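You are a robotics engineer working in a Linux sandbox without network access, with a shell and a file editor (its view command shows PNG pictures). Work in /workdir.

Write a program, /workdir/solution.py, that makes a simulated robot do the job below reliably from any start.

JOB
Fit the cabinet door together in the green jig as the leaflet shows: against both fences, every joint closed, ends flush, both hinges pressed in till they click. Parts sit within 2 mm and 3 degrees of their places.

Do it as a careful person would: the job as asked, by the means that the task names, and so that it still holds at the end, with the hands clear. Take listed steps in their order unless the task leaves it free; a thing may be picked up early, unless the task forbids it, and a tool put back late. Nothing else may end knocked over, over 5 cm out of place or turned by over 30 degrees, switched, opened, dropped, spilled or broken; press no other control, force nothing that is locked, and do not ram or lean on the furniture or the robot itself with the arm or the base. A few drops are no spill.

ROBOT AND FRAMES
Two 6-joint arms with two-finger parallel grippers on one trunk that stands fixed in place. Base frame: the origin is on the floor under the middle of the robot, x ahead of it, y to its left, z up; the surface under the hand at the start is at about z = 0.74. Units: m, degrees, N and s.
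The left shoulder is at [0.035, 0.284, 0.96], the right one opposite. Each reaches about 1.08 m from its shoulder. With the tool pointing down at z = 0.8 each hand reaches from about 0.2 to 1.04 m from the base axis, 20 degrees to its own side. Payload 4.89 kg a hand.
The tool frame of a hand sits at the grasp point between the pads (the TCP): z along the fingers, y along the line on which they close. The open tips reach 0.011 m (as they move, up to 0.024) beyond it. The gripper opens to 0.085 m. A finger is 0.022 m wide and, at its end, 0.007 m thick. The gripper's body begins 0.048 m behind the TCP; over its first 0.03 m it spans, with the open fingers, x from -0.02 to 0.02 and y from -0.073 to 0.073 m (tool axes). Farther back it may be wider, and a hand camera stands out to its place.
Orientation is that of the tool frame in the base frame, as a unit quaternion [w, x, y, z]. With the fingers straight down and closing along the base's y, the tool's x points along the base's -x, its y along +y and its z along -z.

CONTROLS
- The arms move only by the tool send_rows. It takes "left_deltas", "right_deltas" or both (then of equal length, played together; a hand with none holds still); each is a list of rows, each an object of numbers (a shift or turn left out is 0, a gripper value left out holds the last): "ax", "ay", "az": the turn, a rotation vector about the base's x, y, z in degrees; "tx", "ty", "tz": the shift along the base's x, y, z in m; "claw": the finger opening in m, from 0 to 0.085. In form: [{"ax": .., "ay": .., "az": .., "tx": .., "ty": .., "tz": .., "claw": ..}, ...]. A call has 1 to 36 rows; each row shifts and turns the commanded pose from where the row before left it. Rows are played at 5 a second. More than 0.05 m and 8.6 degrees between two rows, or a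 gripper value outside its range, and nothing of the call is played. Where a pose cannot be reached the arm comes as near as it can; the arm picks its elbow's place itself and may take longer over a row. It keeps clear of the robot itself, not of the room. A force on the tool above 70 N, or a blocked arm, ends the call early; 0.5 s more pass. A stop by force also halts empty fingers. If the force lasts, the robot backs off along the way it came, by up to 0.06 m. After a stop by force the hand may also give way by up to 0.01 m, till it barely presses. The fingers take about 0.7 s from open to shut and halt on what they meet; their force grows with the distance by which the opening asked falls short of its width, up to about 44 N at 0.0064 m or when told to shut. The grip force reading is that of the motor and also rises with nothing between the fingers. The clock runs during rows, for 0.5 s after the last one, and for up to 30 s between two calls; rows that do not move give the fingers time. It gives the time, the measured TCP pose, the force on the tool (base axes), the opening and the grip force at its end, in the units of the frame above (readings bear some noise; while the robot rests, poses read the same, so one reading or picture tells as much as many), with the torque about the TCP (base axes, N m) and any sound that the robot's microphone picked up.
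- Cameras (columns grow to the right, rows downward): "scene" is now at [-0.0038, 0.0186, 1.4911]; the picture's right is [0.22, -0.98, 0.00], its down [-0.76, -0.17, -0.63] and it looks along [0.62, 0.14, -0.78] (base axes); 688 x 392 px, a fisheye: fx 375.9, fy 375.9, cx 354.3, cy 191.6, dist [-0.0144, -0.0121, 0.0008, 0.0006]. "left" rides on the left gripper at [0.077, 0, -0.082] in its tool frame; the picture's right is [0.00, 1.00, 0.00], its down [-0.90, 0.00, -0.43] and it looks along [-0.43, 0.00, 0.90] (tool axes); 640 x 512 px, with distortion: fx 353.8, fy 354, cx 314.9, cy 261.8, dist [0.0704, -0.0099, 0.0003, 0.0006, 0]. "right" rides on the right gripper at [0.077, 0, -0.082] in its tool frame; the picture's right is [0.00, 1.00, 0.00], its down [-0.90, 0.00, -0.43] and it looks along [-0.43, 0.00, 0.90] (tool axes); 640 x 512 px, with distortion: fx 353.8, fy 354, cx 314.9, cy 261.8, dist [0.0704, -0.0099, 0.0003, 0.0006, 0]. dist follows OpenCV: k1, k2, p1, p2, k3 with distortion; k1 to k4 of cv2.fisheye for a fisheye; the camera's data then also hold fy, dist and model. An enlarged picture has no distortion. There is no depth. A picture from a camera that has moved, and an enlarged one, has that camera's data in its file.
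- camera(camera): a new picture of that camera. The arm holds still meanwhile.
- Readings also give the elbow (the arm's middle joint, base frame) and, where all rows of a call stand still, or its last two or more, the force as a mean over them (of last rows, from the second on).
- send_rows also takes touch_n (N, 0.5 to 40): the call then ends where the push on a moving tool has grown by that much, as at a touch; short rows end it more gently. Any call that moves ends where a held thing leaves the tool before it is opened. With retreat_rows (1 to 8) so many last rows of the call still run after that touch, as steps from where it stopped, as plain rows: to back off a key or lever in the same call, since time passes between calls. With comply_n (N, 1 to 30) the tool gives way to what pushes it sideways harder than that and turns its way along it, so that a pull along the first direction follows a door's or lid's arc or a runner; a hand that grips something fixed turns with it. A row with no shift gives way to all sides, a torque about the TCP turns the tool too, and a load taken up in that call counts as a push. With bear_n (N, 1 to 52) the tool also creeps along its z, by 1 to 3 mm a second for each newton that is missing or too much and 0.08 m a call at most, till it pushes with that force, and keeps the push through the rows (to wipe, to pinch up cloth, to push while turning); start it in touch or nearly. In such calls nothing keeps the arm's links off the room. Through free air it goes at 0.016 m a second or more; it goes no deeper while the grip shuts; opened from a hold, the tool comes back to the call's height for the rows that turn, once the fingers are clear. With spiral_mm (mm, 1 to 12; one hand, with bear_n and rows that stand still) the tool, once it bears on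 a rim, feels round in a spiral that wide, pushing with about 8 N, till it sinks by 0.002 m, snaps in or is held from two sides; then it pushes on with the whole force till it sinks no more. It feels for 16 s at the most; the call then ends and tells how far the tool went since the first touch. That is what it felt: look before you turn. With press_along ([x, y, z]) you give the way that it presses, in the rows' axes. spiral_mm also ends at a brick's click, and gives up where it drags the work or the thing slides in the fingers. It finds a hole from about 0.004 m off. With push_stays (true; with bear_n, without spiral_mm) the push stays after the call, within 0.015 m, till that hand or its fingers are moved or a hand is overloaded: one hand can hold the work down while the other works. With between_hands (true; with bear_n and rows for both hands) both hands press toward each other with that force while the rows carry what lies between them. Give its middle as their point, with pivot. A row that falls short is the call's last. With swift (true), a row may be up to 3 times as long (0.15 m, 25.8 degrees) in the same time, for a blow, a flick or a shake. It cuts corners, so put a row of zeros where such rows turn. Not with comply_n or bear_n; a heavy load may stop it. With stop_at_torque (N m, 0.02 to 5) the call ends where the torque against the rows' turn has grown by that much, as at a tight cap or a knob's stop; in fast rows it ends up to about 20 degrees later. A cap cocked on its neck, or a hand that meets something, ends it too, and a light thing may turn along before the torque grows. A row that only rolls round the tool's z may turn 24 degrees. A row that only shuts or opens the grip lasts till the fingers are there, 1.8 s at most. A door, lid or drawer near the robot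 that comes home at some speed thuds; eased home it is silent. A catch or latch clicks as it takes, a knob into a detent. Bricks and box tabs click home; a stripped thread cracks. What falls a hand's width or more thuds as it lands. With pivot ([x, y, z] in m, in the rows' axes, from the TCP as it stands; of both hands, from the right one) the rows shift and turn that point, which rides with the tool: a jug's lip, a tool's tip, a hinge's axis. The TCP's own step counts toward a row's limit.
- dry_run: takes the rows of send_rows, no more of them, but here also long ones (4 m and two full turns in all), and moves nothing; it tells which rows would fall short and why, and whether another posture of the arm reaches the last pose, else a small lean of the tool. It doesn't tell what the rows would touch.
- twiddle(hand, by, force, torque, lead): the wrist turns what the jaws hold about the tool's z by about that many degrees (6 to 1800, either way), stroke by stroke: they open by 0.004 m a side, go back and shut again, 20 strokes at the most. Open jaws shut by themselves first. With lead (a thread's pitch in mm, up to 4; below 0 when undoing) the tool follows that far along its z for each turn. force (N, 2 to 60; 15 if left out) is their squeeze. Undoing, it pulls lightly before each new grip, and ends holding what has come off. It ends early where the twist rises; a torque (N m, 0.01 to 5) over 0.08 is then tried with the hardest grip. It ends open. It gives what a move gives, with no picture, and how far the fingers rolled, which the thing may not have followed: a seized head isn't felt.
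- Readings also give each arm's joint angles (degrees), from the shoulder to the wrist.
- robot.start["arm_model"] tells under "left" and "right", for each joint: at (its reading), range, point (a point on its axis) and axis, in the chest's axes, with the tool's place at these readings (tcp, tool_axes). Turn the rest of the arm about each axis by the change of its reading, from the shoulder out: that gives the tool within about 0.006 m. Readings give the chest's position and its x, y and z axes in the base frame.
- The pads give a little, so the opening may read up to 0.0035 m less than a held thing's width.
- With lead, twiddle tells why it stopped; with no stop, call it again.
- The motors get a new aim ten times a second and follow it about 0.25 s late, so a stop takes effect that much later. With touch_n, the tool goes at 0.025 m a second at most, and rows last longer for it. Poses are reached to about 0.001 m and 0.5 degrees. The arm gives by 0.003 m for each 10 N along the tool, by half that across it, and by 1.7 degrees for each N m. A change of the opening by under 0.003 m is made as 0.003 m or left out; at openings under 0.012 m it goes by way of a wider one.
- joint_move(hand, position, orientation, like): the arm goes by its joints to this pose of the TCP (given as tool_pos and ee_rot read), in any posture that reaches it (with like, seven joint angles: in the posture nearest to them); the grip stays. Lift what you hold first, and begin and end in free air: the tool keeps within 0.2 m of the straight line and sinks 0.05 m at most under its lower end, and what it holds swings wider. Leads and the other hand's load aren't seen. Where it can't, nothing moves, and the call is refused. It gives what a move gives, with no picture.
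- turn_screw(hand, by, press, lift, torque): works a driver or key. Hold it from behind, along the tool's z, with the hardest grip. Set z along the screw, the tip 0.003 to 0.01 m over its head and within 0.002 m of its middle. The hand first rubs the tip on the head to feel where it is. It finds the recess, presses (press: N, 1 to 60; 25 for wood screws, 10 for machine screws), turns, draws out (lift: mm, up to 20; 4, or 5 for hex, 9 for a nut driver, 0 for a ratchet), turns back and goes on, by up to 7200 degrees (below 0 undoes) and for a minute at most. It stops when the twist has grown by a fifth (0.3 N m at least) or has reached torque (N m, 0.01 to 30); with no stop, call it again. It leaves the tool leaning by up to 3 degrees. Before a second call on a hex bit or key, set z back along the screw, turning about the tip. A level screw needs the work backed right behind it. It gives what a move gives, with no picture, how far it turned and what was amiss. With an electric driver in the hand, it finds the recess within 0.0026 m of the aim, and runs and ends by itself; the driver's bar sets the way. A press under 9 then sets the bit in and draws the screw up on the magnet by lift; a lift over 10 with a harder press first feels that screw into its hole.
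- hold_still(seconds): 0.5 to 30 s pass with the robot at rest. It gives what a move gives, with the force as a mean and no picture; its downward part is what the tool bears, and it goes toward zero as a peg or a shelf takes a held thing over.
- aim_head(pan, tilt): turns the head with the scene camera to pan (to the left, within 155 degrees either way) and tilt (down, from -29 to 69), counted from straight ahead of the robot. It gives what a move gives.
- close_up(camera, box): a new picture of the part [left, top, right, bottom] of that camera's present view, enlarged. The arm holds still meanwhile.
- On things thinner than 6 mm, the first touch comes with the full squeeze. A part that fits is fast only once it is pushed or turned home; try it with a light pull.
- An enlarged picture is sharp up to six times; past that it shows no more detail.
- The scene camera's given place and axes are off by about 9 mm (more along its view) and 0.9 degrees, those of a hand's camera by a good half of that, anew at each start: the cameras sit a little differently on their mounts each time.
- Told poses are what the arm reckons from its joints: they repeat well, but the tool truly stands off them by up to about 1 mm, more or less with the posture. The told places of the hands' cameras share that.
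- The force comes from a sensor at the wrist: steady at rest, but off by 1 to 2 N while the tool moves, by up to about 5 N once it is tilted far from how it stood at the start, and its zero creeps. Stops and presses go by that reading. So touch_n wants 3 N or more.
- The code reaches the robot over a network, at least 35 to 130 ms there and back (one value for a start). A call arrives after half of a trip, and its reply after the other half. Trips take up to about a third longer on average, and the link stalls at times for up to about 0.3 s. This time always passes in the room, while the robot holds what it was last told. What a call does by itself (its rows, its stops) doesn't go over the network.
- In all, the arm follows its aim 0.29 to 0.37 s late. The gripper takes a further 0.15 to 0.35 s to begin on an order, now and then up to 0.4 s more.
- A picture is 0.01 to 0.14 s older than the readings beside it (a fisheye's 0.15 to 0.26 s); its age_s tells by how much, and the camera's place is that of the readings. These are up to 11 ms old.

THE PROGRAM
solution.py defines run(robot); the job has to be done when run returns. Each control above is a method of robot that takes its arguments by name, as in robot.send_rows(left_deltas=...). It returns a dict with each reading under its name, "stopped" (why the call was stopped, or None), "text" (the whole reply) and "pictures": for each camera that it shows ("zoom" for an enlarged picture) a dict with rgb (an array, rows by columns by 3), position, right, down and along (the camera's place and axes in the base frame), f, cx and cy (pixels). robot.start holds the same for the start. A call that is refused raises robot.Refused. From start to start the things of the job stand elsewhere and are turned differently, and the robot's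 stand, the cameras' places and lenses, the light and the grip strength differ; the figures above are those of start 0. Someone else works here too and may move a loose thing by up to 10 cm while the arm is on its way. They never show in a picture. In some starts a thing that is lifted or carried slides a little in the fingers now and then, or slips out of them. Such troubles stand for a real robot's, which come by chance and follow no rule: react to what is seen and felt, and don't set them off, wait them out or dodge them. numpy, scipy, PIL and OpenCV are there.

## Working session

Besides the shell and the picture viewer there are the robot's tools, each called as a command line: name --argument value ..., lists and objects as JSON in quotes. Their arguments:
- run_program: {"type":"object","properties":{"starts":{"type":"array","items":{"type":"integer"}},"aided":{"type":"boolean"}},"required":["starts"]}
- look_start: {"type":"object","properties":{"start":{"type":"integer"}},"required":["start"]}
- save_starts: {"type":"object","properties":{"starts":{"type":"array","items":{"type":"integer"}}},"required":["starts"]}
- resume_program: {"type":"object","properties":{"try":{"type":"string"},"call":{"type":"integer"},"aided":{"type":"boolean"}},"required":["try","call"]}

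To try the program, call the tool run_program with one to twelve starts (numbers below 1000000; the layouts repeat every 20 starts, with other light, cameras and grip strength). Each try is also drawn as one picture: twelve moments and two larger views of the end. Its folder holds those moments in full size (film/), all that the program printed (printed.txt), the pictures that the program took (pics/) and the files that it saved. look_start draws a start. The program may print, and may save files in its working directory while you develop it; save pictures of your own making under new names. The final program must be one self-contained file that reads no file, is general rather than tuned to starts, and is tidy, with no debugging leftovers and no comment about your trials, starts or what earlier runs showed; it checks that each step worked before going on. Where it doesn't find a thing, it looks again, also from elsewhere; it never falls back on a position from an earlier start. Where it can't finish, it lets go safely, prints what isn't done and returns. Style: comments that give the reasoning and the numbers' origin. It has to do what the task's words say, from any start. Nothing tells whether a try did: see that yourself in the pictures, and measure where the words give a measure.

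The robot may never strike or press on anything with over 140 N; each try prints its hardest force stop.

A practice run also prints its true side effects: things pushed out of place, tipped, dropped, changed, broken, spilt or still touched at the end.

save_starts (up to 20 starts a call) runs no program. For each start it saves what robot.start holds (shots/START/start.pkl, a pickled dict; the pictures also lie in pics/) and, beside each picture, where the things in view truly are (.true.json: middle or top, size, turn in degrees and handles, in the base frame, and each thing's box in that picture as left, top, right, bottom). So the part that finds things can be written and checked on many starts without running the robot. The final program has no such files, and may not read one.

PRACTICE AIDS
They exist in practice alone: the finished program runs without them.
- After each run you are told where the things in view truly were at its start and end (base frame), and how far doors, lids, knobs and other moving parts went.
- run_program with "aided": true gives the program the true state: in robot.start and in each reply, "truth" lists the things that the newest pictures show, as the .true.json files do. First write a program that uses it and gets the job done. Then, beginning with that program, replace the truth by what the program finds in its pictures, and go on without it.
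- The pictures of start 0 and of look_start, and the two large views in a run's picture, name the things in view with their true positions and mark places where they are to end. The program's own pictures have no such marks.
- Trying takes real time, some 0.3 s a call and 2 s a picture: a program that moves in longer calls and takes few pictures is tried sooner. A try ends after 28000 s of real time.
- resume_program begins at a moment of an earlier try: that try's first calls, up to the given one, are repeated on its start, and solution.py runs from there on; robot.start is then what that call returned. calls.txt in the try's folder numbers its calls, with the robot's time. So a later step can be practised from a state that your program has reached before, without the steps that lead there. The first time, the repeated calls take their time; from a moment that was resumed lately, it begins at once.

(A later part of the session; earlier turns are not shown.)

```bash
cd /workdir/dev; cat p3_arm.py p4_bench.py
```

```text
# ---------------------------------------------------------------------------------------------
# Moving
# ---------------------------------------------------------------------------------------------

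OPEN, DRAG_OPENING = 0.085, 0.05
DOWN = np.array([0.0, 0.0, -1.0])
CAMERA_PLACE = np.array([0.077, 0.0, -0.082])  # in the tool frame, from the task
CAMERA_SIGHT = np.array([-0.43, 0.0, 0.903])

# Metres and degrees a row; the controller takes 0.05 m and 8.6 degrees at most.
BRISK, STEADY, GENTLE = (0.045, 8.4), (0.025, 6.0), (0.008, 3.0)


def pointing_down(yaw=0.0, lean=0.0, roll=0.0):
    """The tool's orientation. At yaw 0 the fingers close along y and the camera is on the -x
    side; lean swings the fingers forward about their closing line, roll swings them to +y."""
    return turn("z", yaw) @ turn("x", roll) @ turn("y", 180 - lean)


def lean_of(tool):
    return 180 - tilt_of(tool)


class Arm:
    """One arm with its gripper and its camera."""

    def __init__(self, robot, name, readings):
        self.robot, self.name, self.readings = robot, name, readings
        self.side = 1 if name == "left" else -1
        self.mount = np.eye(4)
        self.loaded = False  # whether the fingers hold something that would fall if they opened
        self.heard = ""
        self.jig = None  # as this arm reckons it, which takes up the arm's own error
        model = robot.start["arm_model"][name]
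        points = np.array(model["point"])
        self.base = points[0] + robot.start["chest position"]
        axes = np.array(model["axis"])
        self.upper, self.fore = norm(np.cross(points[3:5] - points[2:4], axes[1]), axis=1)
        self.wrist_side = norm(points[5] - points[4])
        self.wrist_link, self.hand_length = np.abs(axes[5:7] @ (model["tcp"] - points[5]))
        self.offset = abs((points[5] - points[0]) @ axes[1])
        self.limits = np.delete(np.array(model["range"]), 2, axis=0)
        self.start_pose = self.pose

    @property
    def pose(self):
        w, x, y, z = self.readings[self.name + "_ee_rot"]
        pose = shift(*self.readings[self.name + "_tool_pos"])
        pose[:3, :3] = Rotation.from_quat([x, y, z, w]).as_matrix()
        return pose

    @property
    def opening(self):
        return self.readings[self.name + "_grip_width"]

    @property
    def force(self):
        return np.array(self.readings[self.name + "_contact_force"])

    def posture(self, pose):
        """The six joint angles for a tool pose in the arm's elbow-up posture, and the places of
        elbow and wrist joints; None out of reach. The right arm is the left one mirrored."""
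        mirror = np.array([1, self.side, 1])
        tool_x, tool_z = pose[:3, 0] * mirror, pose[:3, 2] * mirror
        wrist = (pose[:3, 3] - self.base) * mirror - self.hand_length * tool_z
        if norm(wrist[:2]) < 2 * self.offset:
            return None
        heading = np.arctan2(wrist[1], wrist[0]) + np.arcsin(self.offset / norm(wrist[:2]))
        ahead = np.array([np.cos(heading), np.sin(heading), 0.0])
        outward, up = np.array([-ahead[1], ahead[0], 0.0]), np.array([0.0, 0.0, 1.0])
        pitch = np.arctan2(-tool_z @ ahead, -tool_z[2])
        link = np.cos(pitch) * ahead - np.sin(pitch) * up
        bend = wrist - self.wrist_link * link
        cosine = (((bend @ ahead) ** 2 + bend[2] ** 2 - self.upper ** 2 - self.fore ** 2)
                  / (2 * self.upper * self.fore))
        if abs(cosine) > 1:
            return None
        elbow = np.arccos(cosine)
        shoulder = (np.arctan2(bend @ ahead, bend[2])
                    - np.arctan2(self.fore * np.sin(elbow), self.upper + self.fore * cosine))
        angles = np.degrees([-heading, shoulder, elbow, shoulder + elbow - pitch,
                             np.pi / 2 + np.arcsin(np.clip(tool_z @ outward, -1, 1)),
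                             np.arctan2(np.cross(link, tool_x) @ tool_z, -link @ tool_x)])
        places = np.array([self.upper * (np.sin(shoulder) * ahead + np.cos(shoulder) * up),
                           bend + self.wrist_side * outward, bend, wrist])
        return angles, places * mirror + self.base

    def reaches(self, pose):
        """Whether the arm takes this pose with ease and clear of table, leaflet and side wall."""
        posture = self.posture(pose)
        if posture is None:
            return False
        angles, places = posture
        if (angles < self.limits[:, 0] + 4).any() or (angles > self.limits[:, 1] - 4).any():
            return False
        # A straight elbow or a folded wrist makes the arm slow and inexact.
        if angles[2] < 18 or abs(angles[4] - 90) > 68:
            return False
        if self.jig is None:
            return True
        # The joint housings are 0.06 m in radius at most. The wall stands 0.8 m left of the jig;
        # the leaflet leans back from 0.2 m behind the jig's middle to 0.27 m over the table.
        x, y, z = (places - self.jig[:3, 3]).T
        at_leaflet = (abs(y) < 0.33) & (z < 0.33) & (x > 0.14 + 0.3 * z)
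        return bool(y.max() < 0.68 and z.min() > 0.1 and not at_leaflet.any())

    def rolling(self, *poses):
        """How many degrees the wrist has to roll on the way from here through these poses."""
        postures = [self.posture(pose) for pose in (self.pose, *poses)]
        return np.abs(np.diff([posture[0][5] for posture in postures if posture])).sum()

    def slides(self, start, end):
        """Whether the hand gets from one pose to the other without winding its wrist back."""
        return self.reaches(start) and self.reaches(end) and self.rolling(start, end) - self.rolling(start) < 150

    def send(self, rows, other_rows=(), **options):
        """Plays rows, 36 a call, along with any for the other arm. True if a touch that was
        asked for ended them."""
        for first in range(0, len(rows), 36):
            deltas = {key: part[first:first + 36] for key, part in zip(("left_deltas", "right_deltas"),
                                                                     (rows, other_rows)[::self.side]) if part}
            try:
                reply = self.robot.send_rows(**deltas, **options)
            except self.robot.Refused as refusal:
                raise Trouble(f"a move was refused: {refusal}") from refusal
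            self.readings.update(reply)
            self.heard += str(reply.get("heard", ""))
            if reply["stopped"]:
                if "touch_n" in options and "as was asked" in reply["stopped"]:
                    return True
                if "left the tool" not in reply["stopped"]:
                    raise Trouble(reply["stopped"])
                if not self.loaded:
                    return True  # the fingertips only came off something that they had pressed on
                self.loaded = False
                raise Dropped(self.pose)
            if "out of reach" in reply["text"]:
                raise Trouble(f"the {self.name} arm fell short of its aim")
        return False

    def rows_between(self, start, end, pace):
        """Rows along a straight line that ease in and out. The hand rolls the long way round
        where the short one would run into the wrist's stop."""
        swing = turn_between(start, end)
        line = end[:3, 3] - start[:3, 3]
        postures = [self.posture(nudged(start, np.r_[line, swing] * t)) for t in np.linspace(0, 1, 7)]
        rolls = np.array([posture[0][5] for posture in postures if posture] or [0.0])
        extra = np.unwrap(rolls, period=360)[-1] - rolls[-1]
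        twist = swing @ unit(start[:3, 2] + end[:3, 2]) - extra if abs(extra) > 1 else 0.0
        swing = turn_between(start @ turn("z", twist), end)
        length = max(norm(line) / pace[0], (norm(swing) + abs(twist)) / pace[1])
        speeds = np.array([1.0] if length < 0.5 else [0.5] + [1.0] * int(length) + [0.5])
        poses = [nudged(start @ turn("z", twist * t), np.r_[line, swing] * t)
                 for t in np.r_[0, np.cumsum(speeds) / speeds.sum()]]
        return [row(a, b) for a, b in zip(poses, poses[1:])]

    def move(self, *poses, pace=BRISK, claw=None, **options):
        stops = [self.pose, *poses]
        rows = [step for a, b in zip(stops, stops[1:]) if not np.allclose(a, b, atol=1e-4)
                for step in self.rows_between(a, b, pace)] + [{}]
        if claw is not None:
            rows[0]["claw"] = float(claw)
        return self.send(rows, **options)

    def settle(self, pose, free=(0, 0, 1)):
        """Takes out the millimetre by which a move may miss. The controller ignores steps that
        small, so the correction goes by way of a point 3 mm off in a direction that is free."""
        if apart(self.pose, pose) > 6 * MM:
            raise Trouble(f"the {self.name} hand was held back")
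        for _ in range(2):
            if apart(self.pose, pose) < 0.45 * MM and norm(turn_between(self.pose, pose)) < 0.35:
                break
            detour = shift(*3 * MM * unit(np.array(free))) @ pose
            self.send([row(self.pose, detour), row(detour, pose), {}])

    def raised(self, pose, height):
        """The pose lifted to at least that height, and drawn in as far as the reach demands."""
        pose = shift(z=max(0.0, height - pose[2, 3])) @ pose
        inward = unit((self.base - pose[:3, 3])[:2])
        options = [shift(*inward * distance) @ pose for distance in np.arange(0, 0.09, 0.01)]
        return next((option for option in options if self.reaches(option)), pose)

    def travel(self, pose, height, **options):
        """Up to that height, across, and down to the pose. A hand that leans far is
        straightened for the way, so that the wrist does not swing wide."""
        ends = [self.raised(self.pose, height), self.raised(pose, height)]
        straight = [self.raised(nudged(end, np.r_[0, 0, 0, lean_of(end) * unit(np.cross(end[:3, 2], DOWN))]), height)
                    for end in ends if lean_of(end) > 42]
        self.move(ends[0], *straight, ends[1], pose, **options)

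    def feel(self, way, force, step=2 * MM):
        """Goes along a vector till the push has grown by the force. True if it did."""
        count = int(norm(way) / step) + 1
        return self.send([row(np.eye(4), shift(*np.asarray(way) / count))] * count, touch_n=force)

    def relax(self):
        """Takes back two thirds of the present push; the arm gives 0.4 mm for each newton."""
        self.send([row(np.eye(4), shift(*self.force * 0.27 * MM))])

    def grip(self, opening):
        self.send([{"claw": float(opening)}, {}])

    def view(self, around=None, size=None):
        """A picture; enlarged to a square of that size if a point to look around is given."""
        if around is None:
            picture = self.robot.camera(camera=self.name)["pictures"][self.name]
        else:
            lens = self.robot.start["pictures"][self.name]
            wide = View(lens, self.mount, self.start_pose, OPEN)
            point = apply(self.start_pose @ inv(self.pose), around)
            half = size / 2 * wide.focal[0] / norm(point - wide.eye)
            limit = np.array(wide.rgb.shape[1::-1])
            half = min(half, limit.min() / 2)
            middle = wide.project(point).clip(half, limit - half)
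            box = [int(value) for value in np.r_[middle - half, middle + half]]
            picture = self.robot.close_up(camera=self.name, box=box)["pictures"]["zoom"]
        return View(picture, self.mount, self.pose, self.opening)


def row(start, end):
    values = np.r_[end[:3, 3] - start[:3, 3], turn_between(start, end)]
    return {key: float(value) for key, value in zip(("tx", "ty", "tz", "ax", "ay", "az"), values)}


def aimed(point, distance, yaw, lean, roll=0.0):
    """The tool pose from which the hand camera has the point in the middle of its picture."""
    return shift(*point) @ pointing_down(yaw, lean, roll) @ shift(*-(CAMERA_PLACE + distance * CAMERA_SIGHT))


def at_tips(point, opening, yaw=0.0, lean=0.0, roll=0.0):
    """The tool pose that has the fingertips astride the point, their lowest corners level with it."""
    corner = 11 * MM * abs(np.sin(np.radians(lean)))
    return shift(*point) @ shift(z=corner) @ pointing_down(yaw, lean, roll) @ shift(z=-tip_reach(opening))


def clearance(tool, opening, obstacles):
    """How near the hand comes to any of the obstacles (pairs of shape and pose)."""
    points = apply(tool, np.vstack([fingers(opening).skeleton, PALM.skeleton]))
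    return min((shape.distance(pose, points).min() for shape, pose in obstacles), default=1.0)


# ---------------------------------------------------------------------------------------------
# The bench: both arms, the jig, and what is known to lie where
# ---------------------------------------------------------------------------------------------

class Bench:
    def __init__(self, robot):
        self.robot = robot
        readings = dict(robot.start)
        self.left, self.right = Arm(robot, "left", readings), Arm(robot, "right", readings)
        self.working = None
        self.fitted = []  # the parts that sit in their places
        self.loose = {}  # things seen lying about, by kind, as pairs of shape and pose

    def table(self, arm):
        return arm.jig[2, 3] - BOARD_HEIGHT

    def safe_height(self, arm):
        """A TCP height at which the fingers pass over racked panels and standing hinges (114 mm)."""
        return self.table(arm) + 0.16

    def built(self, arm):
        return [(part.shape, arm.jig @ part.place) for part in self.fitted]

    def obstacles(self, arm, besides=None):
        """All that the hand has to keep off, besides the thing at the given pose."""
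        lying = [(shape, pose) for things in self.loose.values() for shape, pose in things
                 if besides is None or apart(pose, besides) > 0.025]
        return [(BOARD, arm.jig), (FENCES, arm.jig)] + self.built(arm) + lying

    def clear_level(self, arm, way, radius):
        """The height at which a load of that radius passes over all that is known to lie along
        the way (a list of poses). Loads go no higher, so that they cannot fall far."""
        track = np.vstack([np.linspace(a[:2, 3], b[:2, 3], 15) for a, b in zip(way, way[1:])])
        things = [apply(pose, shape.skeleton) for shape, pose in self.obstacles(arm)]
        tops = [points[:, 2].max() for points in things
                if norm(points[:, None, :2] - track, axis=2).min() < radius + 0.015]
        return max(tops + [arm.jig[2, 3] + THICKNESS]) + 0.015

    def pick_up(self, arm, pose):
        """Notes that the thing at this pose is now in the arm's hand."""
        arm.loaded = True
        for things in self.loose.values():
            things[:] = [thing for thing in things if apart(thing[1], pose) > 0.025]

    def nearest_arm(self, point):
        """The working arm while the point is in its easy reach, else the nearer one."""
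        if self.working.side * (point - self.left.jig[:3, 3])[1] > -0.15 and norm((point - self.working.base)[:2]) < 0.86:
            return self.working
        return min((self.left, self.right), key=lambda arm: norm(arm.base - point))

    def park(self, arm):
        home = shift(0.5, arm.jig[1, 3] + arm.side * 0.4, self.table(arm) + 0.26) @ pointing_down()
        arm.travel(home, self.safe_height(arm))

    def use(self, arm):
        """Only one arm works at a time; the other waits out of its way and out of its pictures."""
        if arm is not self.working:
            self.park(self.left if arm is self.right else self.right)
            self.working = arm

    def look(self, arm, point, distance, sight=(0, 0, -1), size=None, yaw=None):
        """A picture of the point along a line of sight as near to the given one as the arm
        reaches, with the hand turned as little as need be (or to about the given yaw)."""
        self.use(arm)
        heading = arm.pose if yaw is None else pointing_down(yaw)
        weight = 0.1 if yaw is None else 0.5

        def cost(pose):
            askew = np.arccos(np.clip(pose[:3, :3] @ CAMERA_SIGHT @ unit(np.array(sight)), -1, 1))
            return askew + weight * np.arccos(np.clip(pose[:3, 1] @ heading[:3, 1], -1, 1))

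        poses = [aimed(point, distance, *angles) for angles in itertools.product(
            range(-180, 180, 15), range(-25, 40, 10), (-20, 0, 20))]
        for pose in sorted(poses, key=cost):
            if pose[2, 3] > self.safe_height(arm) - 0.01 and arm.reaches(pose):
                arm.travel(pose, self.safe_height(arm) - 0.01)
                if arm.opening < 0.08:
                    arm.grip(OPEN)
                return arm.view() if size is None else arm.view(point, size)
        raise Trouble("no viewpoint within reach")

    def stereo(self, arm, point, distance, size=None):
        """Two pictures of the point from directions some 45 degrees apart."""
        return [self.look(arm, point, distance, sight, size) for sight in ((0.45, 0.45, -1), (0.45, -0.45, -1))]

    def overviews(self, spots, distance):
        """Pictures from high above: first of the given spots (in the jig's frame), where the
        thing is likely to be, then of the whole bench top."""
        everywhere = [(x, y) for y in (0.0, -0.25, 0.25, -0.48, 0.48) for x in (-0.08, 0.13)]
        for x, y in list(spots) + everywhere:
            point = apply(self.left.jig, [x, y, 0])
            arm = self.nearest_arm(point)
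            yield arm, point, self.look(arm, point, distance, yaw=0)

    def find_jig(self):
        """Finds the jig, and calibrates each hand's camera on its pads."""
        jig = None
        for pan, tilt in ((4, 45), (-15, 50), (25, 50), (4, 30)):
            self.robot.aim_head(pan=pan, tilt=tilt)
            jig = find_green_board(self.robot.camera(camera="scene")["pictures"]["scene"])
            if jig is not None:
                break
            for arm in (self.left, self.right):
                arm.move(shift(0.45, arm.side * 0.45, TABLE_GUESS + 0.3) @ pointing_down())
        if jig is None:
            raise Trouble("the green jig is nowhere to be seen")
        self.left.jig = self.right.jig = jig
        for arm in (self.right, self.left):
            self.calibrate_arm(arm, self.right.jig)

    def calibrate_arm(self, arm, jig):
        # Turning the hand separates the mount's sideways error from the jig's place; slanting
        # it and changing the distance does the same along the line of sight.
        views, sightings = [], []
        for distance, yaw, (x, y) in ((0.36, -15, (0.1, 0)), (0.27, 60, (0.3, 0.2)), (0.27, -15, (0.8, -0.2)),
                                      (0.27, -105, (-0.1, -0.4)), (0.3, -60, (0, 0)), (0.3, 30, (0.4, 0))):
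            view = self.look(arm, jig[:3, 3], distance, (x, arm.side * y, -1), yaw=arm.side * yaw)
            pose = search([view], PADS, [shift(z=jig[2, 3])], jig[:3, 3], 0.07,
                          yaw_of(jig) + np.arange(-9, 10, 3), 3 * MM, 1)[0]
            pose = fit([view], PADS, fit([view], PADS, pose, ANY_WAY, reaches=(8 * MM, 6 * MM)), ANY_WAY)
            if belief([view], PADS, pose) > 0.7:
                views.append(view)
                sightings.append(pose)
            if len(views) == 4:
                break
        else:
            raise Trouble("the jig's pads do not show clearly")
        arm.mount, arm.jig, miss = calibrate(views, sightings, jig)
        if miss > 0.6:
            raise Trouble("the hand camera's pictures do not agree with each other")
        # Heights matter to half a millimetre, which only a touch gives.
        point = apply(arm.jig, [0, arm.side * 0.07, PAD_HEIGHT + 8 * MM])
        arm.travel(at_tips(point, 0.0, -30 * arm.side), self.safe_height(arm), claw=0.0)
        if not arm.feel([0, 0, -14 * MM], 3):
            raise Trouble("the jig's pad is not where it was seen")
        arm.jig[2, 3] = arm.pose[2, 3] - tip_reach(0.0) - PAD_HEIGHT
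        arm.move(shift(z=0.04) @ arm.pose)

    def let_go(self, arm, opening):
        """Opens just enough, so that the fingers touch nothing beside, and draws them straight back."""
        arm.grip(opening)
        arm.loaded = False
        arm.move(arm.raised(arm.pose, arm.pose[2, 3] + 0.03), pace=STEADY)

    def drag(self, arm, tools, free=None):
        """Presses on a thing with both fingertips, which grip it better than its ground does,
        and takes it along through the given poses of the hand. With a direction in which it is
        free to move, the last pose is reached exactly."""
        above = shift(z=6 * MM) @ tools[0]
        arm.travel(above, self.safe_height(arm), claw=DRAG_OPENING)
        arm.settle(above)
        if not arm.feel([0, 0, -18 * MM], 3):
            raise Trouble("the fingertips found nothing to press on")
        arm.send([{"tz": -2 * MM}])  # some 4 N
        stops = [tool @ inv(tools[0]) @ arm.pose for tool in tools[1:]]
        arm.move(*stops, pace=(4 * MM, 2.0))
        if free is not None:
            arm.settle(stops[-1], free)
        LOG('  dragged', (arm.pose - tools[-1])[:3, 3] * 1e3, arm.force)
        arm.move(shift(z=0.03) @ arm.pose, pace=STEADY)

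    def recover(self):
        """After any trouble: sets down what the hand holds, and lifts the hand clear."""
        for arm in (self.left, self.right):
            if arm.loaded:
                arm.feel([0, 0, self.table(arm) + tip_reach(arm.opening) - arm.pose[2, 3]], 4, step=4 * MM)
            if arm.pose[2, 3] < self.safe_height(arm) - 0.03 or arm.loaded:
                self.let_go(arm, min(arm.opening + 8 * MM, OPEN))
```

```bash
cd /workdir/dev; cat p5_wood.py p8_job.py d_run.py
```

```text
# ---------------------------------------------------------------------------------------------
# Stiles and rails
# ---------------------------------------------------------------------------------------------

class FrameMember:
    """One stile or rail: `place` is its pose in the jig's frame, and `landing` the offset from
    there at which it can be lowered with the fingers clear of fences, pads and tongues."""

    # Fingertip heights over the part's underside. Carrying, only the thin tips reach below a
    # fence's top (12 mm); sliding, they pass over fences and panels (12.4 mm).
    CARRY_TIPS, SLIDE_TIPS = 6.5 * MM, 14 * MM

    def __init__(self, bench, name, shape, place, landing, to_fence):
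        self.bench, self.name, self.shape, self.place, self.to_fence = bench, name, shape, place, to_fence
        self.landing = shift(*np.array(landing) * MM) @ place
        self.is_stile = shape in (BORED_STILE, PLAIN_STILE)
        self.family = PLAIN_STILE if self.is_stile else MIDDLE_RAIL
        self.width = shape.size[1]
        self.expected = None  # where it was last put, groove side and all
        self.fell_at = None  # where it left the fingers, if it may now lie anyhow

    def advance(self):
        """Looks at the part and takes the next step with it. True once it sits in its place."""
        arm, pose = self.locate()
        if self.shape is MIDDLE_RAIL and pose[:3, 0] @ arm.jig[:3, 0] < 0:
            pose = pose @ turn("z", 180)  # it fits either way round
        miss = (inv(arm.jig) @ pose - self.place)[:3, 3]
        askew = norm(turn_between(arm.jig @ self.place, pose))
        LOG(self.name, arm.name, 'miss', miss * 1e3, round(askew, 2))
        if np.abs(miss[:2]).max() < 1.0 * MM and askew < 1.0:
            return True
        slack = (self.landing - self.place)[:2, 3] - 12 * MM
        if (miss[:2] > slack).all() and (miss[:2] < 5 * MM).all() and abs(miss[2]) < 3 * MM and askew < 8:
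            self.slide_home(arm, pose)
        else:
            self.carry(arm, pose)
        return False

    # Finding it

    def locate(self):
        bench = self.bench
        if not self.is_stile and PANEL not in bench.loose:
            survey_rack(bench)  # the rails have to pass it
        spots = [(0.02, 0.3)] if self.is_stile else [(-0.07, -0.36), (0.13, -0.33)]
        if self.fell_at is not None:
            spots.insert(0, apply(inv(bench.left.jig), self.fell_at)[:2])
        elif self.expected is not None:
            arm = bench.nearest_arm(self.expected[:3, 3])
            pose = self.confirm(arm, self.close_look(arm, self.expected), self.expected)
            if pose is not None:
                return arm, pose
            spots.insert(0, (inv(arm.jig) @ self.expected)[:2, 3])
        self.expected = None
        for arm, point, view in bench.overviews(spots, 0.42):
            yaws = range(0, 180, 2 if self.is_stile else 5)
            found = [pose for mark, pose in detect([view], self.family, self.rests(arm), point, 0.22, yaws,
                                                   bench.built(arm), count=14) if mark > 0.5]
            bench.loose[self.family] = [(self.family, pose) for pose in found]
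            if self.fell_at is not None and norm((self.fell_at - point)[:2]) < MM:
                found = [pose for pose in found if norm((pose[:3, 3] - point)[:2]) < 0.13]
            for rough in sorted(found, key=lambda pose: self.identify(view, pose) is None):
                pose = self.inspect(arm, rough)
                if pose is not None:
                    return arm, pose
            if self.fell_at is not None and norm(self.fell_at - point) < 0.25:
                self.lay_flat(arm, view)
        raise Missing(self.name)

    def rests(self, arm):
        """It may lie on the table, on the board, or on top of the door."""
        return [shift(z=arm.jig[2, 3] + level) for level in (-BOARD_HEIGHT, 0, THICKNESS)]

    def close_look(self, arm, pose):
        top = apply(pose, [0, 0, THICKNESS])
        if self.is_stile:
            # Seen from this high, both ends show past the fingers however the hand is turned.
            return self.bench.look(arm, top, 0.34)
        return self.bench.look(arm, top, 0.26, size=0.2)

    def confirm(self, arm, view, pose):
        """The part's exact pose if it still lies about there, else None."""
        built = self.bench.built(arm)
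        guesses = [pose] + search([view], self.shape, [shift(*-pose[:2, 3]) @ pose], pose[:3, 3], 0.02,
                                  np.arange(-6, 7, 2), 2 * MM, 1)
        mark, pose = likeliest([view], self.shape, [fit([view], self.shape, guess, others=built) for guess in guesses], built)
        LOG('  confirm', round(mark, 2))
        return pose if mark > 0.6 else None

    def identify(self, view, pose):
        """The pose with the groove on its -y side if this is the kind of part wanted, else None."""
        poses = [pose, pose @ turn("z", 180)]
        if self.is_stile:
            marks = []
            for option in poses:
                places, strengths = support([view], BORED_STILE, option)
                rims = strengths[(np.abs(places[:, :2]) < [0.15, 0.026]).all(1)]
                marks.append(rims.mean() if len(rims) else 0.0)
            LOG('  bores', np.array(marks))
            return poses[int(np.argmax(marks))] if (max(marks) > 0.5) == (self.shape is BORED_STILE) else None
        grooved = rail_grooves(view, pose)
        LOG('  grooves', grooved)
        if grooved is None or sum(grooved) != (2 if self.shape is MIDDLE_RAIL else 1):
            return None
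        return poses[0] if grooved[0] else poses[1]

    def inspect(self, arm, rough):
        view = self.close_look(arm, rough)
        built = self.bench.built(arm)
        mark, pose = detect([view], self.family, self.rests(arm), rough[:3, 3], 0.025,
                            yaw_of(rough) + np.arange(-6, 7, 2), built, count=2)[0]
        LOG('  inspect', pose[:3, 3] * 1e3, round(yaw_of(pose), 1), round(mark, 2))
        if self.fell_at is not None or mark < 0.7:
            # It may lie propped on something, and only more pictures give its height and slope.
            views = [view] + self.bench.stereo(arm, pose[:3, 3], 0.3)
            slanted = [fit(views, self.family, nudged(pose, [0, 0, z, *pitch * pose[:3, 1]]), ANY_WAY,
                           reaches=np.array([8, 6, 4, 3, 2, 2]) * MM)
                       for z in (0, -0.01, 0.01) for pitch in (0, -7, 7)]
            mark, slanted = likeliest(views, self.family, slanted, built)
            # Within the errors of that measurement, the level rest is the more exact answer.
            pose = pose if tilt_of(slanted) < 1.7 and apart(slanted, pose) < 4 * MM else slanted
            LOG('  slanted', round(mark, 2), TRUE(pose, self.shape.name, self.shape.middle * [0, 0, 0] + [0, 0, .0095]))
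        pose = self.identify(view, pose) if mark > 0.55 else None
        if pose is not None and self.shape is PLAIN_STILE:
            # From above both edges of this stile look alike, so each is looked at from its side.
            bands = [banding(self.bench.look(arm, apply(pose, [0, side * 0.028, 0.01]), 0.29,
                                             -side * 0.8 * pose[:3, 1] - [0, 0, 1], size=0.14), pose, side)
                     for side in (-1, 1)]
            LOG('  bands', np.array(bands))
            if max(bands) < 1.8 * min(bands):
                return None
            pose = pose if bands[0] > bands[1] else pose @ turn("z", 180)
        return pose

    # Moving it

    def grasps(self, tips):
        """Grasps across the part in its own frame, the most upright and central ones first."""
        alongs = (0, -0.02, 0.02, -0.04, 0.04) if self.is_stile else (0, -0.015, 0.015, -0.03, 0.03)
        options = itertools.product(alongs, range(-40, 41, 10), (0, -6, 6, -12, 12))
        for cost, along, lean, roll in sorted((np.abs(option) @ (700, 1, 5), *option) for option in options):
            yield cost, [at_tips([along, 0, tips], self.width - 2 * MM, yaw, lean, roll) for yaw in (0, 180)]

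    def workable(self, arm, tool, opening, obstacles, margin):
        return (arm.reaches(tool) and arm.reaches(shift(z=0.035) @ tool)
                and clearance(tool, opening, obstacles) > margin)

    def plan_carry(self, arm, pose):
        """A grasp and a destination for it: the landing spot, or, where this arm cannot get the
        part there, the free strip along the jig's front, which both arms reach."""
        bench = self.bench
        around, at_jig = bench.obstacles(arm, pose), [(FENCES, arm.jig)] + bench.built(arm)
        landings = [self.landing] + [self.landing @ turn("z", 180)] * (self.shape is MIDDLE_RAIL)
        relays = [shift(-0.112, -0.012) @ turn("z", yaw) for yaw in (yaw_of(self.place) if self.is_stile else 90,
                                                                    -90, 90)]
        for margin, limit, goals in ((2 * MM, 30, landings), (2 * MM, 30, relays), (2 * MM, 200, landings),
                                     (2 * MM, 200, relays), (-1.0, 200, landings + relays)):
            if goals is relays and apart(arm.jig @ relays[0], pose) < 0.02:
                continue
            for cost, pair in self.grasps(self.CARRY_TIPS):
                plans = [(grasp, arm.jig @ goal) for grasp in pair
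                         if cost <= limit and self.workable(arm, pose @ grasp, self.width + 10 * MM, around, margin)
                         for goal in goals
                         if self.workable(arm, arm.jig @ goal @ grasp, self.width + 4 * MM, at_jig, 0.0)]
                if plans:
                    LOG('  plan', cost, margin, goals is relays)
                    return min(plans, key=lambda plan: arm.rolling(pose @ plan[0], plan[1] @ plan[0]))
        raise Trouble(f"the {self.name} lies out of reach")

    def carry(self, arm, pose):
        bench = self.bench
        grasp, goal = self.plan_carry(arm, pose)
        self.expected = pose
        arm.travel(shift(z=0.035) @ pose @ grasp, bench.safe_height(arm), claw=self.width + 10 * MM)
        # A last look from between the fingers: someone may have moved it meanwhile.
        view = arm.view()
        seen = fit([view], self.shape, pose, others=bench.built(arm))
        LOG('  last look', (seen - pose)[:3, 3] * 1e3, round(belief([view], self.shape, seen, bench.built(arm)), 2))
        if belief([view], self.shape, seen, bench.built(arm)) < 0.6:
            raise Trouble(f"the {self.name} is no longer where it was")
        self.take(arm, seen @ grasp, squeeze=8 * MM)
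        grasp = inv(seen) @ arm.pose
        bench.pick_up(arm, seen)
        way = [seen, goal]
        if self.is_stile:
            # A stile is turned over the jig's left half, away from leaflet, rack and hinges.
            places = [apply(inv(arm.jig), end[:3, 3]).clip([-0.1, 0.02, -1], [0, 0.18, 1]) for end in way]
            way[1:1] = [shift(*apply(arm.jig, place) - end[:3, 3]) @ end for place, end in zip(places, way)]
        level = max(bench.clear_level(arm, way, 0.05 if self.is_stile else self.shape.radius), seen[2, 3] + 0.015)
        LOG('  level', round(level - bench.table(arm), 3))
        above = shift(z=0.022) @ goal @ grasp
        arm.move(*(arm.raised(part @ grasp, level + grasp[2, 3]) for part in way), above, pace=STEADY)
        LOG(arm.view() and TRUE(arm.pose @ inv(grasp), self.shape.name, (0, 0, .0095)))
        arm.settle(above)
        arm.feel([0, 0, -0.028], 4, step=3 * MM)
        LOG('  down', (arm.pose - goal @ grasp)[:3, 3] * 1e3)
        self.expected, self.fell_at = goal, None
        bench.let_go(arm, self.width + 4 * MM)

    def lay_flat(self, arm, view):
        """If the part has fallen on its narrow side, tips it over with a fingertip."""
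        bench = self.bench
        shape = STILE_ON_EDGE if self.is_stile else RAIL_ON_EDGE
        mark, pose = detect([view], shape, self.rests(arm), self.fell_at, 0.14, range(0, 180, 3), bench.built(arm))[0]
        LOG('  on edge', round(mark, 2), pose[:3, 3], yaw_of(pose))
        if mark < 0.5:
            return
        obstacles = bench.obstacles(arm, pose)[1:]
        sides = sorted((pose, pose @ turn("z", 180)), key=lambda side: -min(
            thing.distance(place, apply(side @ shift(y=0.04), shape.points)).min() for thing, place in obstacles))
        if self.shape is BORED_STILE:
            # The face that is pushed comes to lie on top, so it has to be the one with the bores.
            face = sides[0] @ shift(0, THICKNESS / 2, self.width / 2) @ turn("x", 90)
            if self.identify(bench.look(arm, face[:3, 3], 0.32, DOWN - 0.8 * face[:3, 2]), face) is None:
                sides.reverse()
        for yaw in (0, 180):
            start, end = (sides[0] @ at_tips([0, y, self.width - 8 * MM], 0.0, yaw) for y in (-0.026, 0.012))
            if arm.slides(start, end):
                arm.travel(shift(z=0.03) @ start, bench.safe_height(arm), claw=0.0)
                arm.move(start, end, pace=GENTLE)
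                raise Trouble(f"the {self.name} stood on its edge")

    def take(self, arm, tool, squeeze):
        if arm.move(tool, pace=GENTLE, touch_n=6):
            raise Trouble(f"something is in the way of the fingers at the {self.name}")
        arm.settle(tool)
        arm.grip(self.width - squeeze)
        LOG('  took', arm.opening, arm.force, (arm.pose - tool)[:3, 3] * 1e3)
        # The pads give by less than half of the squeeze; empty fingers go all the way.
        if not -0.6 * squeeze < arm.opening - self.width < 3 * MM:
            raise Trouble(f"the fingers missed the {self.name}")

    def slide_home(self, arm, pose):
        """Holds the part by its top lip and slides it sideways, then towards the long fence."""
        bench = self.bench
        goal = arm.jig @ self.place
        at_jig = [(FENCES, arm.jig)] + [thing for thing in bench.built(arm) if thing[0] is not PANEL]
        alongs = (0.07, -0.07) if self.shape is PLAIN_STILE else (0, 0.03, -0.03, 0.07, -0.07)[:5 if self.is_stile else 3]
        yaws = sorted((0, 180), key=lambda yaw: arm.rolling(*(part @ pointing_down(yaw) for part in (pose, goal))))
        grasps = [at_tips([along, 0, self.SLIDE_TIPS], self.width - MM, yaw, lean)
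                  for lean in (0, 10, -10, 20, -20) for along in alongs for yaw in yaws]
        grasp = next((grasp for grasp in grasps if arm.slides(pose @ grasp, goal @ grasp)
                      and self.workable(arm, goal @ grasp, self.width + 8 * MM, at_jig, 0.0)), None)
        if grasp is None:
            raise Trouble(f"the {self.name}'s place is out of reach")
        self.expected, self.fell_at = pose, None
        arm.travel(shift(z=0.012) @ pose @ grasp, bench.safe_height(arm), claw=self.width + 8 * MM)
        self.take(arm, pose @ grasp, squeeze=4 * MM)
        # Aiming a millimetre too low presses the part flat on the board with some 2 N.
        arm.send([{"tz": -1.2 * MM}])
        ahead, left = arm.jig[:3, 0], arm.jig[:3, 1]

        def lacking(direction):
            return ((goal @ grasp)[:3, 3] - arm.pose[:3, 3]) @ direction

        arm.send([{"az": float(turn_between(arm.pose, goal @ grasp)[2])}])
        arm.feel(left * (lacking(left) + 2.5 * MM * self.to_fence), 12, step=4 * MM)
        LOG('  sideways', round(lacking(left) * 1e3, 1), arm.force)
        if lacking(left) > 2 * MM:
            self.expected = shift(*-left * lacking(left) - ahead * lacking(ahead)) @ goal
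            raise Trouble(f"the {self.name} caught on its way sideways")
        arm.feel(ahead * (lacking(ahead) + 6 * MM), 18, step=4 * MM)
        LOG('  ahead', round(lacking(ahead) * 1e3, 1), round(lacking(left) * 1e3, 1), arm.force)
        self.expected = shift(*-left * lacking(left) - ahead * lacking(ahead)) @ goal
        if norm(arm.force) > 7:
            arm.relax()
        bench.let_go(arm, self.width + 8 * MM)


# ---------------------------------------------------------------------------------------------
# The job
# ---------------------------------------------------------------------------------------------

def leaflet(bench):
    """The parts in the leaflet's order. Their places follow from the fences and their sizes."""
    return [FrameMember(bench, "bored stile", BORED_STILE, shift(0.087) @ turn("z", -90), (-12.5, -12), True),
            FrameMember(bench, "first end rail", END_RAIL, shift(0, 0.14), (-30, -12.5), True),
            Panel(bench, "first panel", 0.07),
            FrameMember(bench, "middle rail", MIDDLE_RAIL, shift(), (-86, -12.5), False),
            Panel(bench, "second panel", -0.07),
            FrameMember(bench, "second end rail", END_RAIL, shift(0, -0.14) @ turn("z", 180), (-86, -13), False),
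            FrameMember(bench, "plain stile", PLAIN_STILE, shift(-0.087) @ turn("z", 90), (-24, -12), True),
            Hinge(bench, "first hinge", -0.1),
            Hinge(bench, "second hinge", 0.1)]


def complete(bench, part):
    """Works on a part till it is seen in its place. Three rounds do when nothing goes wrong."""
    searches = 0
    for _ in range(16):
        SAVE(bench, part)
        try:
            if part.advance():
                bench.fitted.append(part)
                return
        except Trouble as trouble:
            print(f"{part.name}: {trouble}")
            LOG('TROUBLE', trouble)
            if isinstance(trouble, Dropped):
                part.fell_at = trouble.point
            bench.recover()
            searches += isinstance(trouble, Missing)
            if searches == 2:
                raise
    raise Trouble(f"the {part.name} could not be fitted")


def assemble(bench, parts):
    for part in parts:
        if part not in bench.fitted:
            complete(bench, part)


import pickle,time,os
np.set_printoptions(precision=2,suppress=True,linewidth=170)
STATE={}
def LOG(*a):
    with open('log.txt','a') as f: print(f"[{STATE['r'].n} {STATE['r'].clock:.0f}s]",*a,file=f)
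class Spy:
    def __init__(s,r): s.r=r; s.n=0; s.clock=r.start['clock']; s.start=r.start; s.Refused=r.Refused; s.truth=None
    def __getattr__(s,k):
        f=getattr(s.r,k)
        def g(**kw):
            o=f(**kw); s.n+=1; s.clock=o.get('clock',s.clock)
            if o.get('stopped') and 'as was asked' not in o['stopped']: LOG('STOPPED',o['stopped'])
            for key in o:
                if key not in s.start and 'mean force' not in key and 'joints allow' not in key and key not in('taken','truth') and not key.startswith('stopped in') and 'times; it' not in key and 'stops so far' not in key: LOG('KEY',key,o[key])
            if o.get('truth') and o.get('pictures'): s.truth=o['truth']
            return o
        return g
_view=Arm.view
def view(self,*a,**k):
    v=_view(self,*a,**k); r=STATE['r']
    cv2.imwrite(f'v{r.n:03d}.png',v.rgb[...,::-1])
    d={k:x for k,x in v.__dict__.items() if k not in('rgb','slopes','clear')}
    STATE.setdefault('views',{})[r.n]=dict(view=d,hand=self.name,opening=self.opening,jig=self.jig,truth=r.truth)
    pickle.dump(STATE['views'],open('views.pkl','wb'))
    return v
Arm.view=view
class Pk(pickle.Pickler):
    def persistent_id(s,o):
        if isinstance(o,Spy): return 'robot'
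        if isinstance(o,Shape): return [k for k,v in globals().items() if v is o][0]
        if isinstance(o,type) and globals().get(o.__name__) is o and o.__module__==Shape.__module__: return o.__name__
class Up(pickle.Unpickler):
    def persistent_load(s,p): return STATE['r'] if p=='robot' else globals()[p]
def SAVE(bench,part):
    r=STATE['r']; LOG('--',part.name)
    if not os.path.exists('start.pkl'): pickle.dump(r.start,open('start.pkl','wb'))
    with open(f'state_{r.n}.pkl','wb') as f: Pk(f).dump((bench,STATE['steps']))
def LOAD():
    t,n=open('/workdir/dev/resume.txt').read().split(); r=STATE['r']; r.n=int(n)
    r.start=pickle.load(open(f'/workdir/runs/{t}/start.pkl','rb'))
    return Up(open(f'/workdir/runs/{t}/state_{n}.pkl','rb')).load()
def run(robot):
    robot=STATE['r']=Spy(robot); t0=time.time()
    if robot.clock>0: bench,steps=LOAD()
    else:
      bench=Bench(robot); bench.find_jig()
      for a in (bench.left,bench.right): LOG(a.name,a.jig[:3,3]*1e3,round(yaw_of(a.jig),2),a.mount[:3,3]*1e3)
      steps=leaflet(bench)
      if os.path.exists('/workdir/dev/only.txt'): steps=[steps[int(i)] for i in open('/workdir/dev/only.txt').read().split()]
    STATE['steps']=steps
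    try: assemble(bench,steps)
    except (Trouble,SystemExit) as e: LOG('GAVE UP',e); print(e)
    else: bench.look(bench.left,bench.left.jig[:3,3],.34,yaw=0); SAVE(bench,steps[-1])
def TRUE(pose,name='press-in hinge',c=(0,.0015,.03)):
    c=apply(pose,c); T=[t for t in STATE['r'].truth or [] if t['name']==name]; s=f"at {c*1e3} yaw {yaw_of(pose):.1f} tilt {tilt_of(pose):.1f}"
    if not T: return s
    t=min(T,key=lambda t:norm(c-t['centre'])); return s+f" err {(c-t['centre'])*1e3} true yaw {t['yaw']} tilt {t.get('tilt')}"
```

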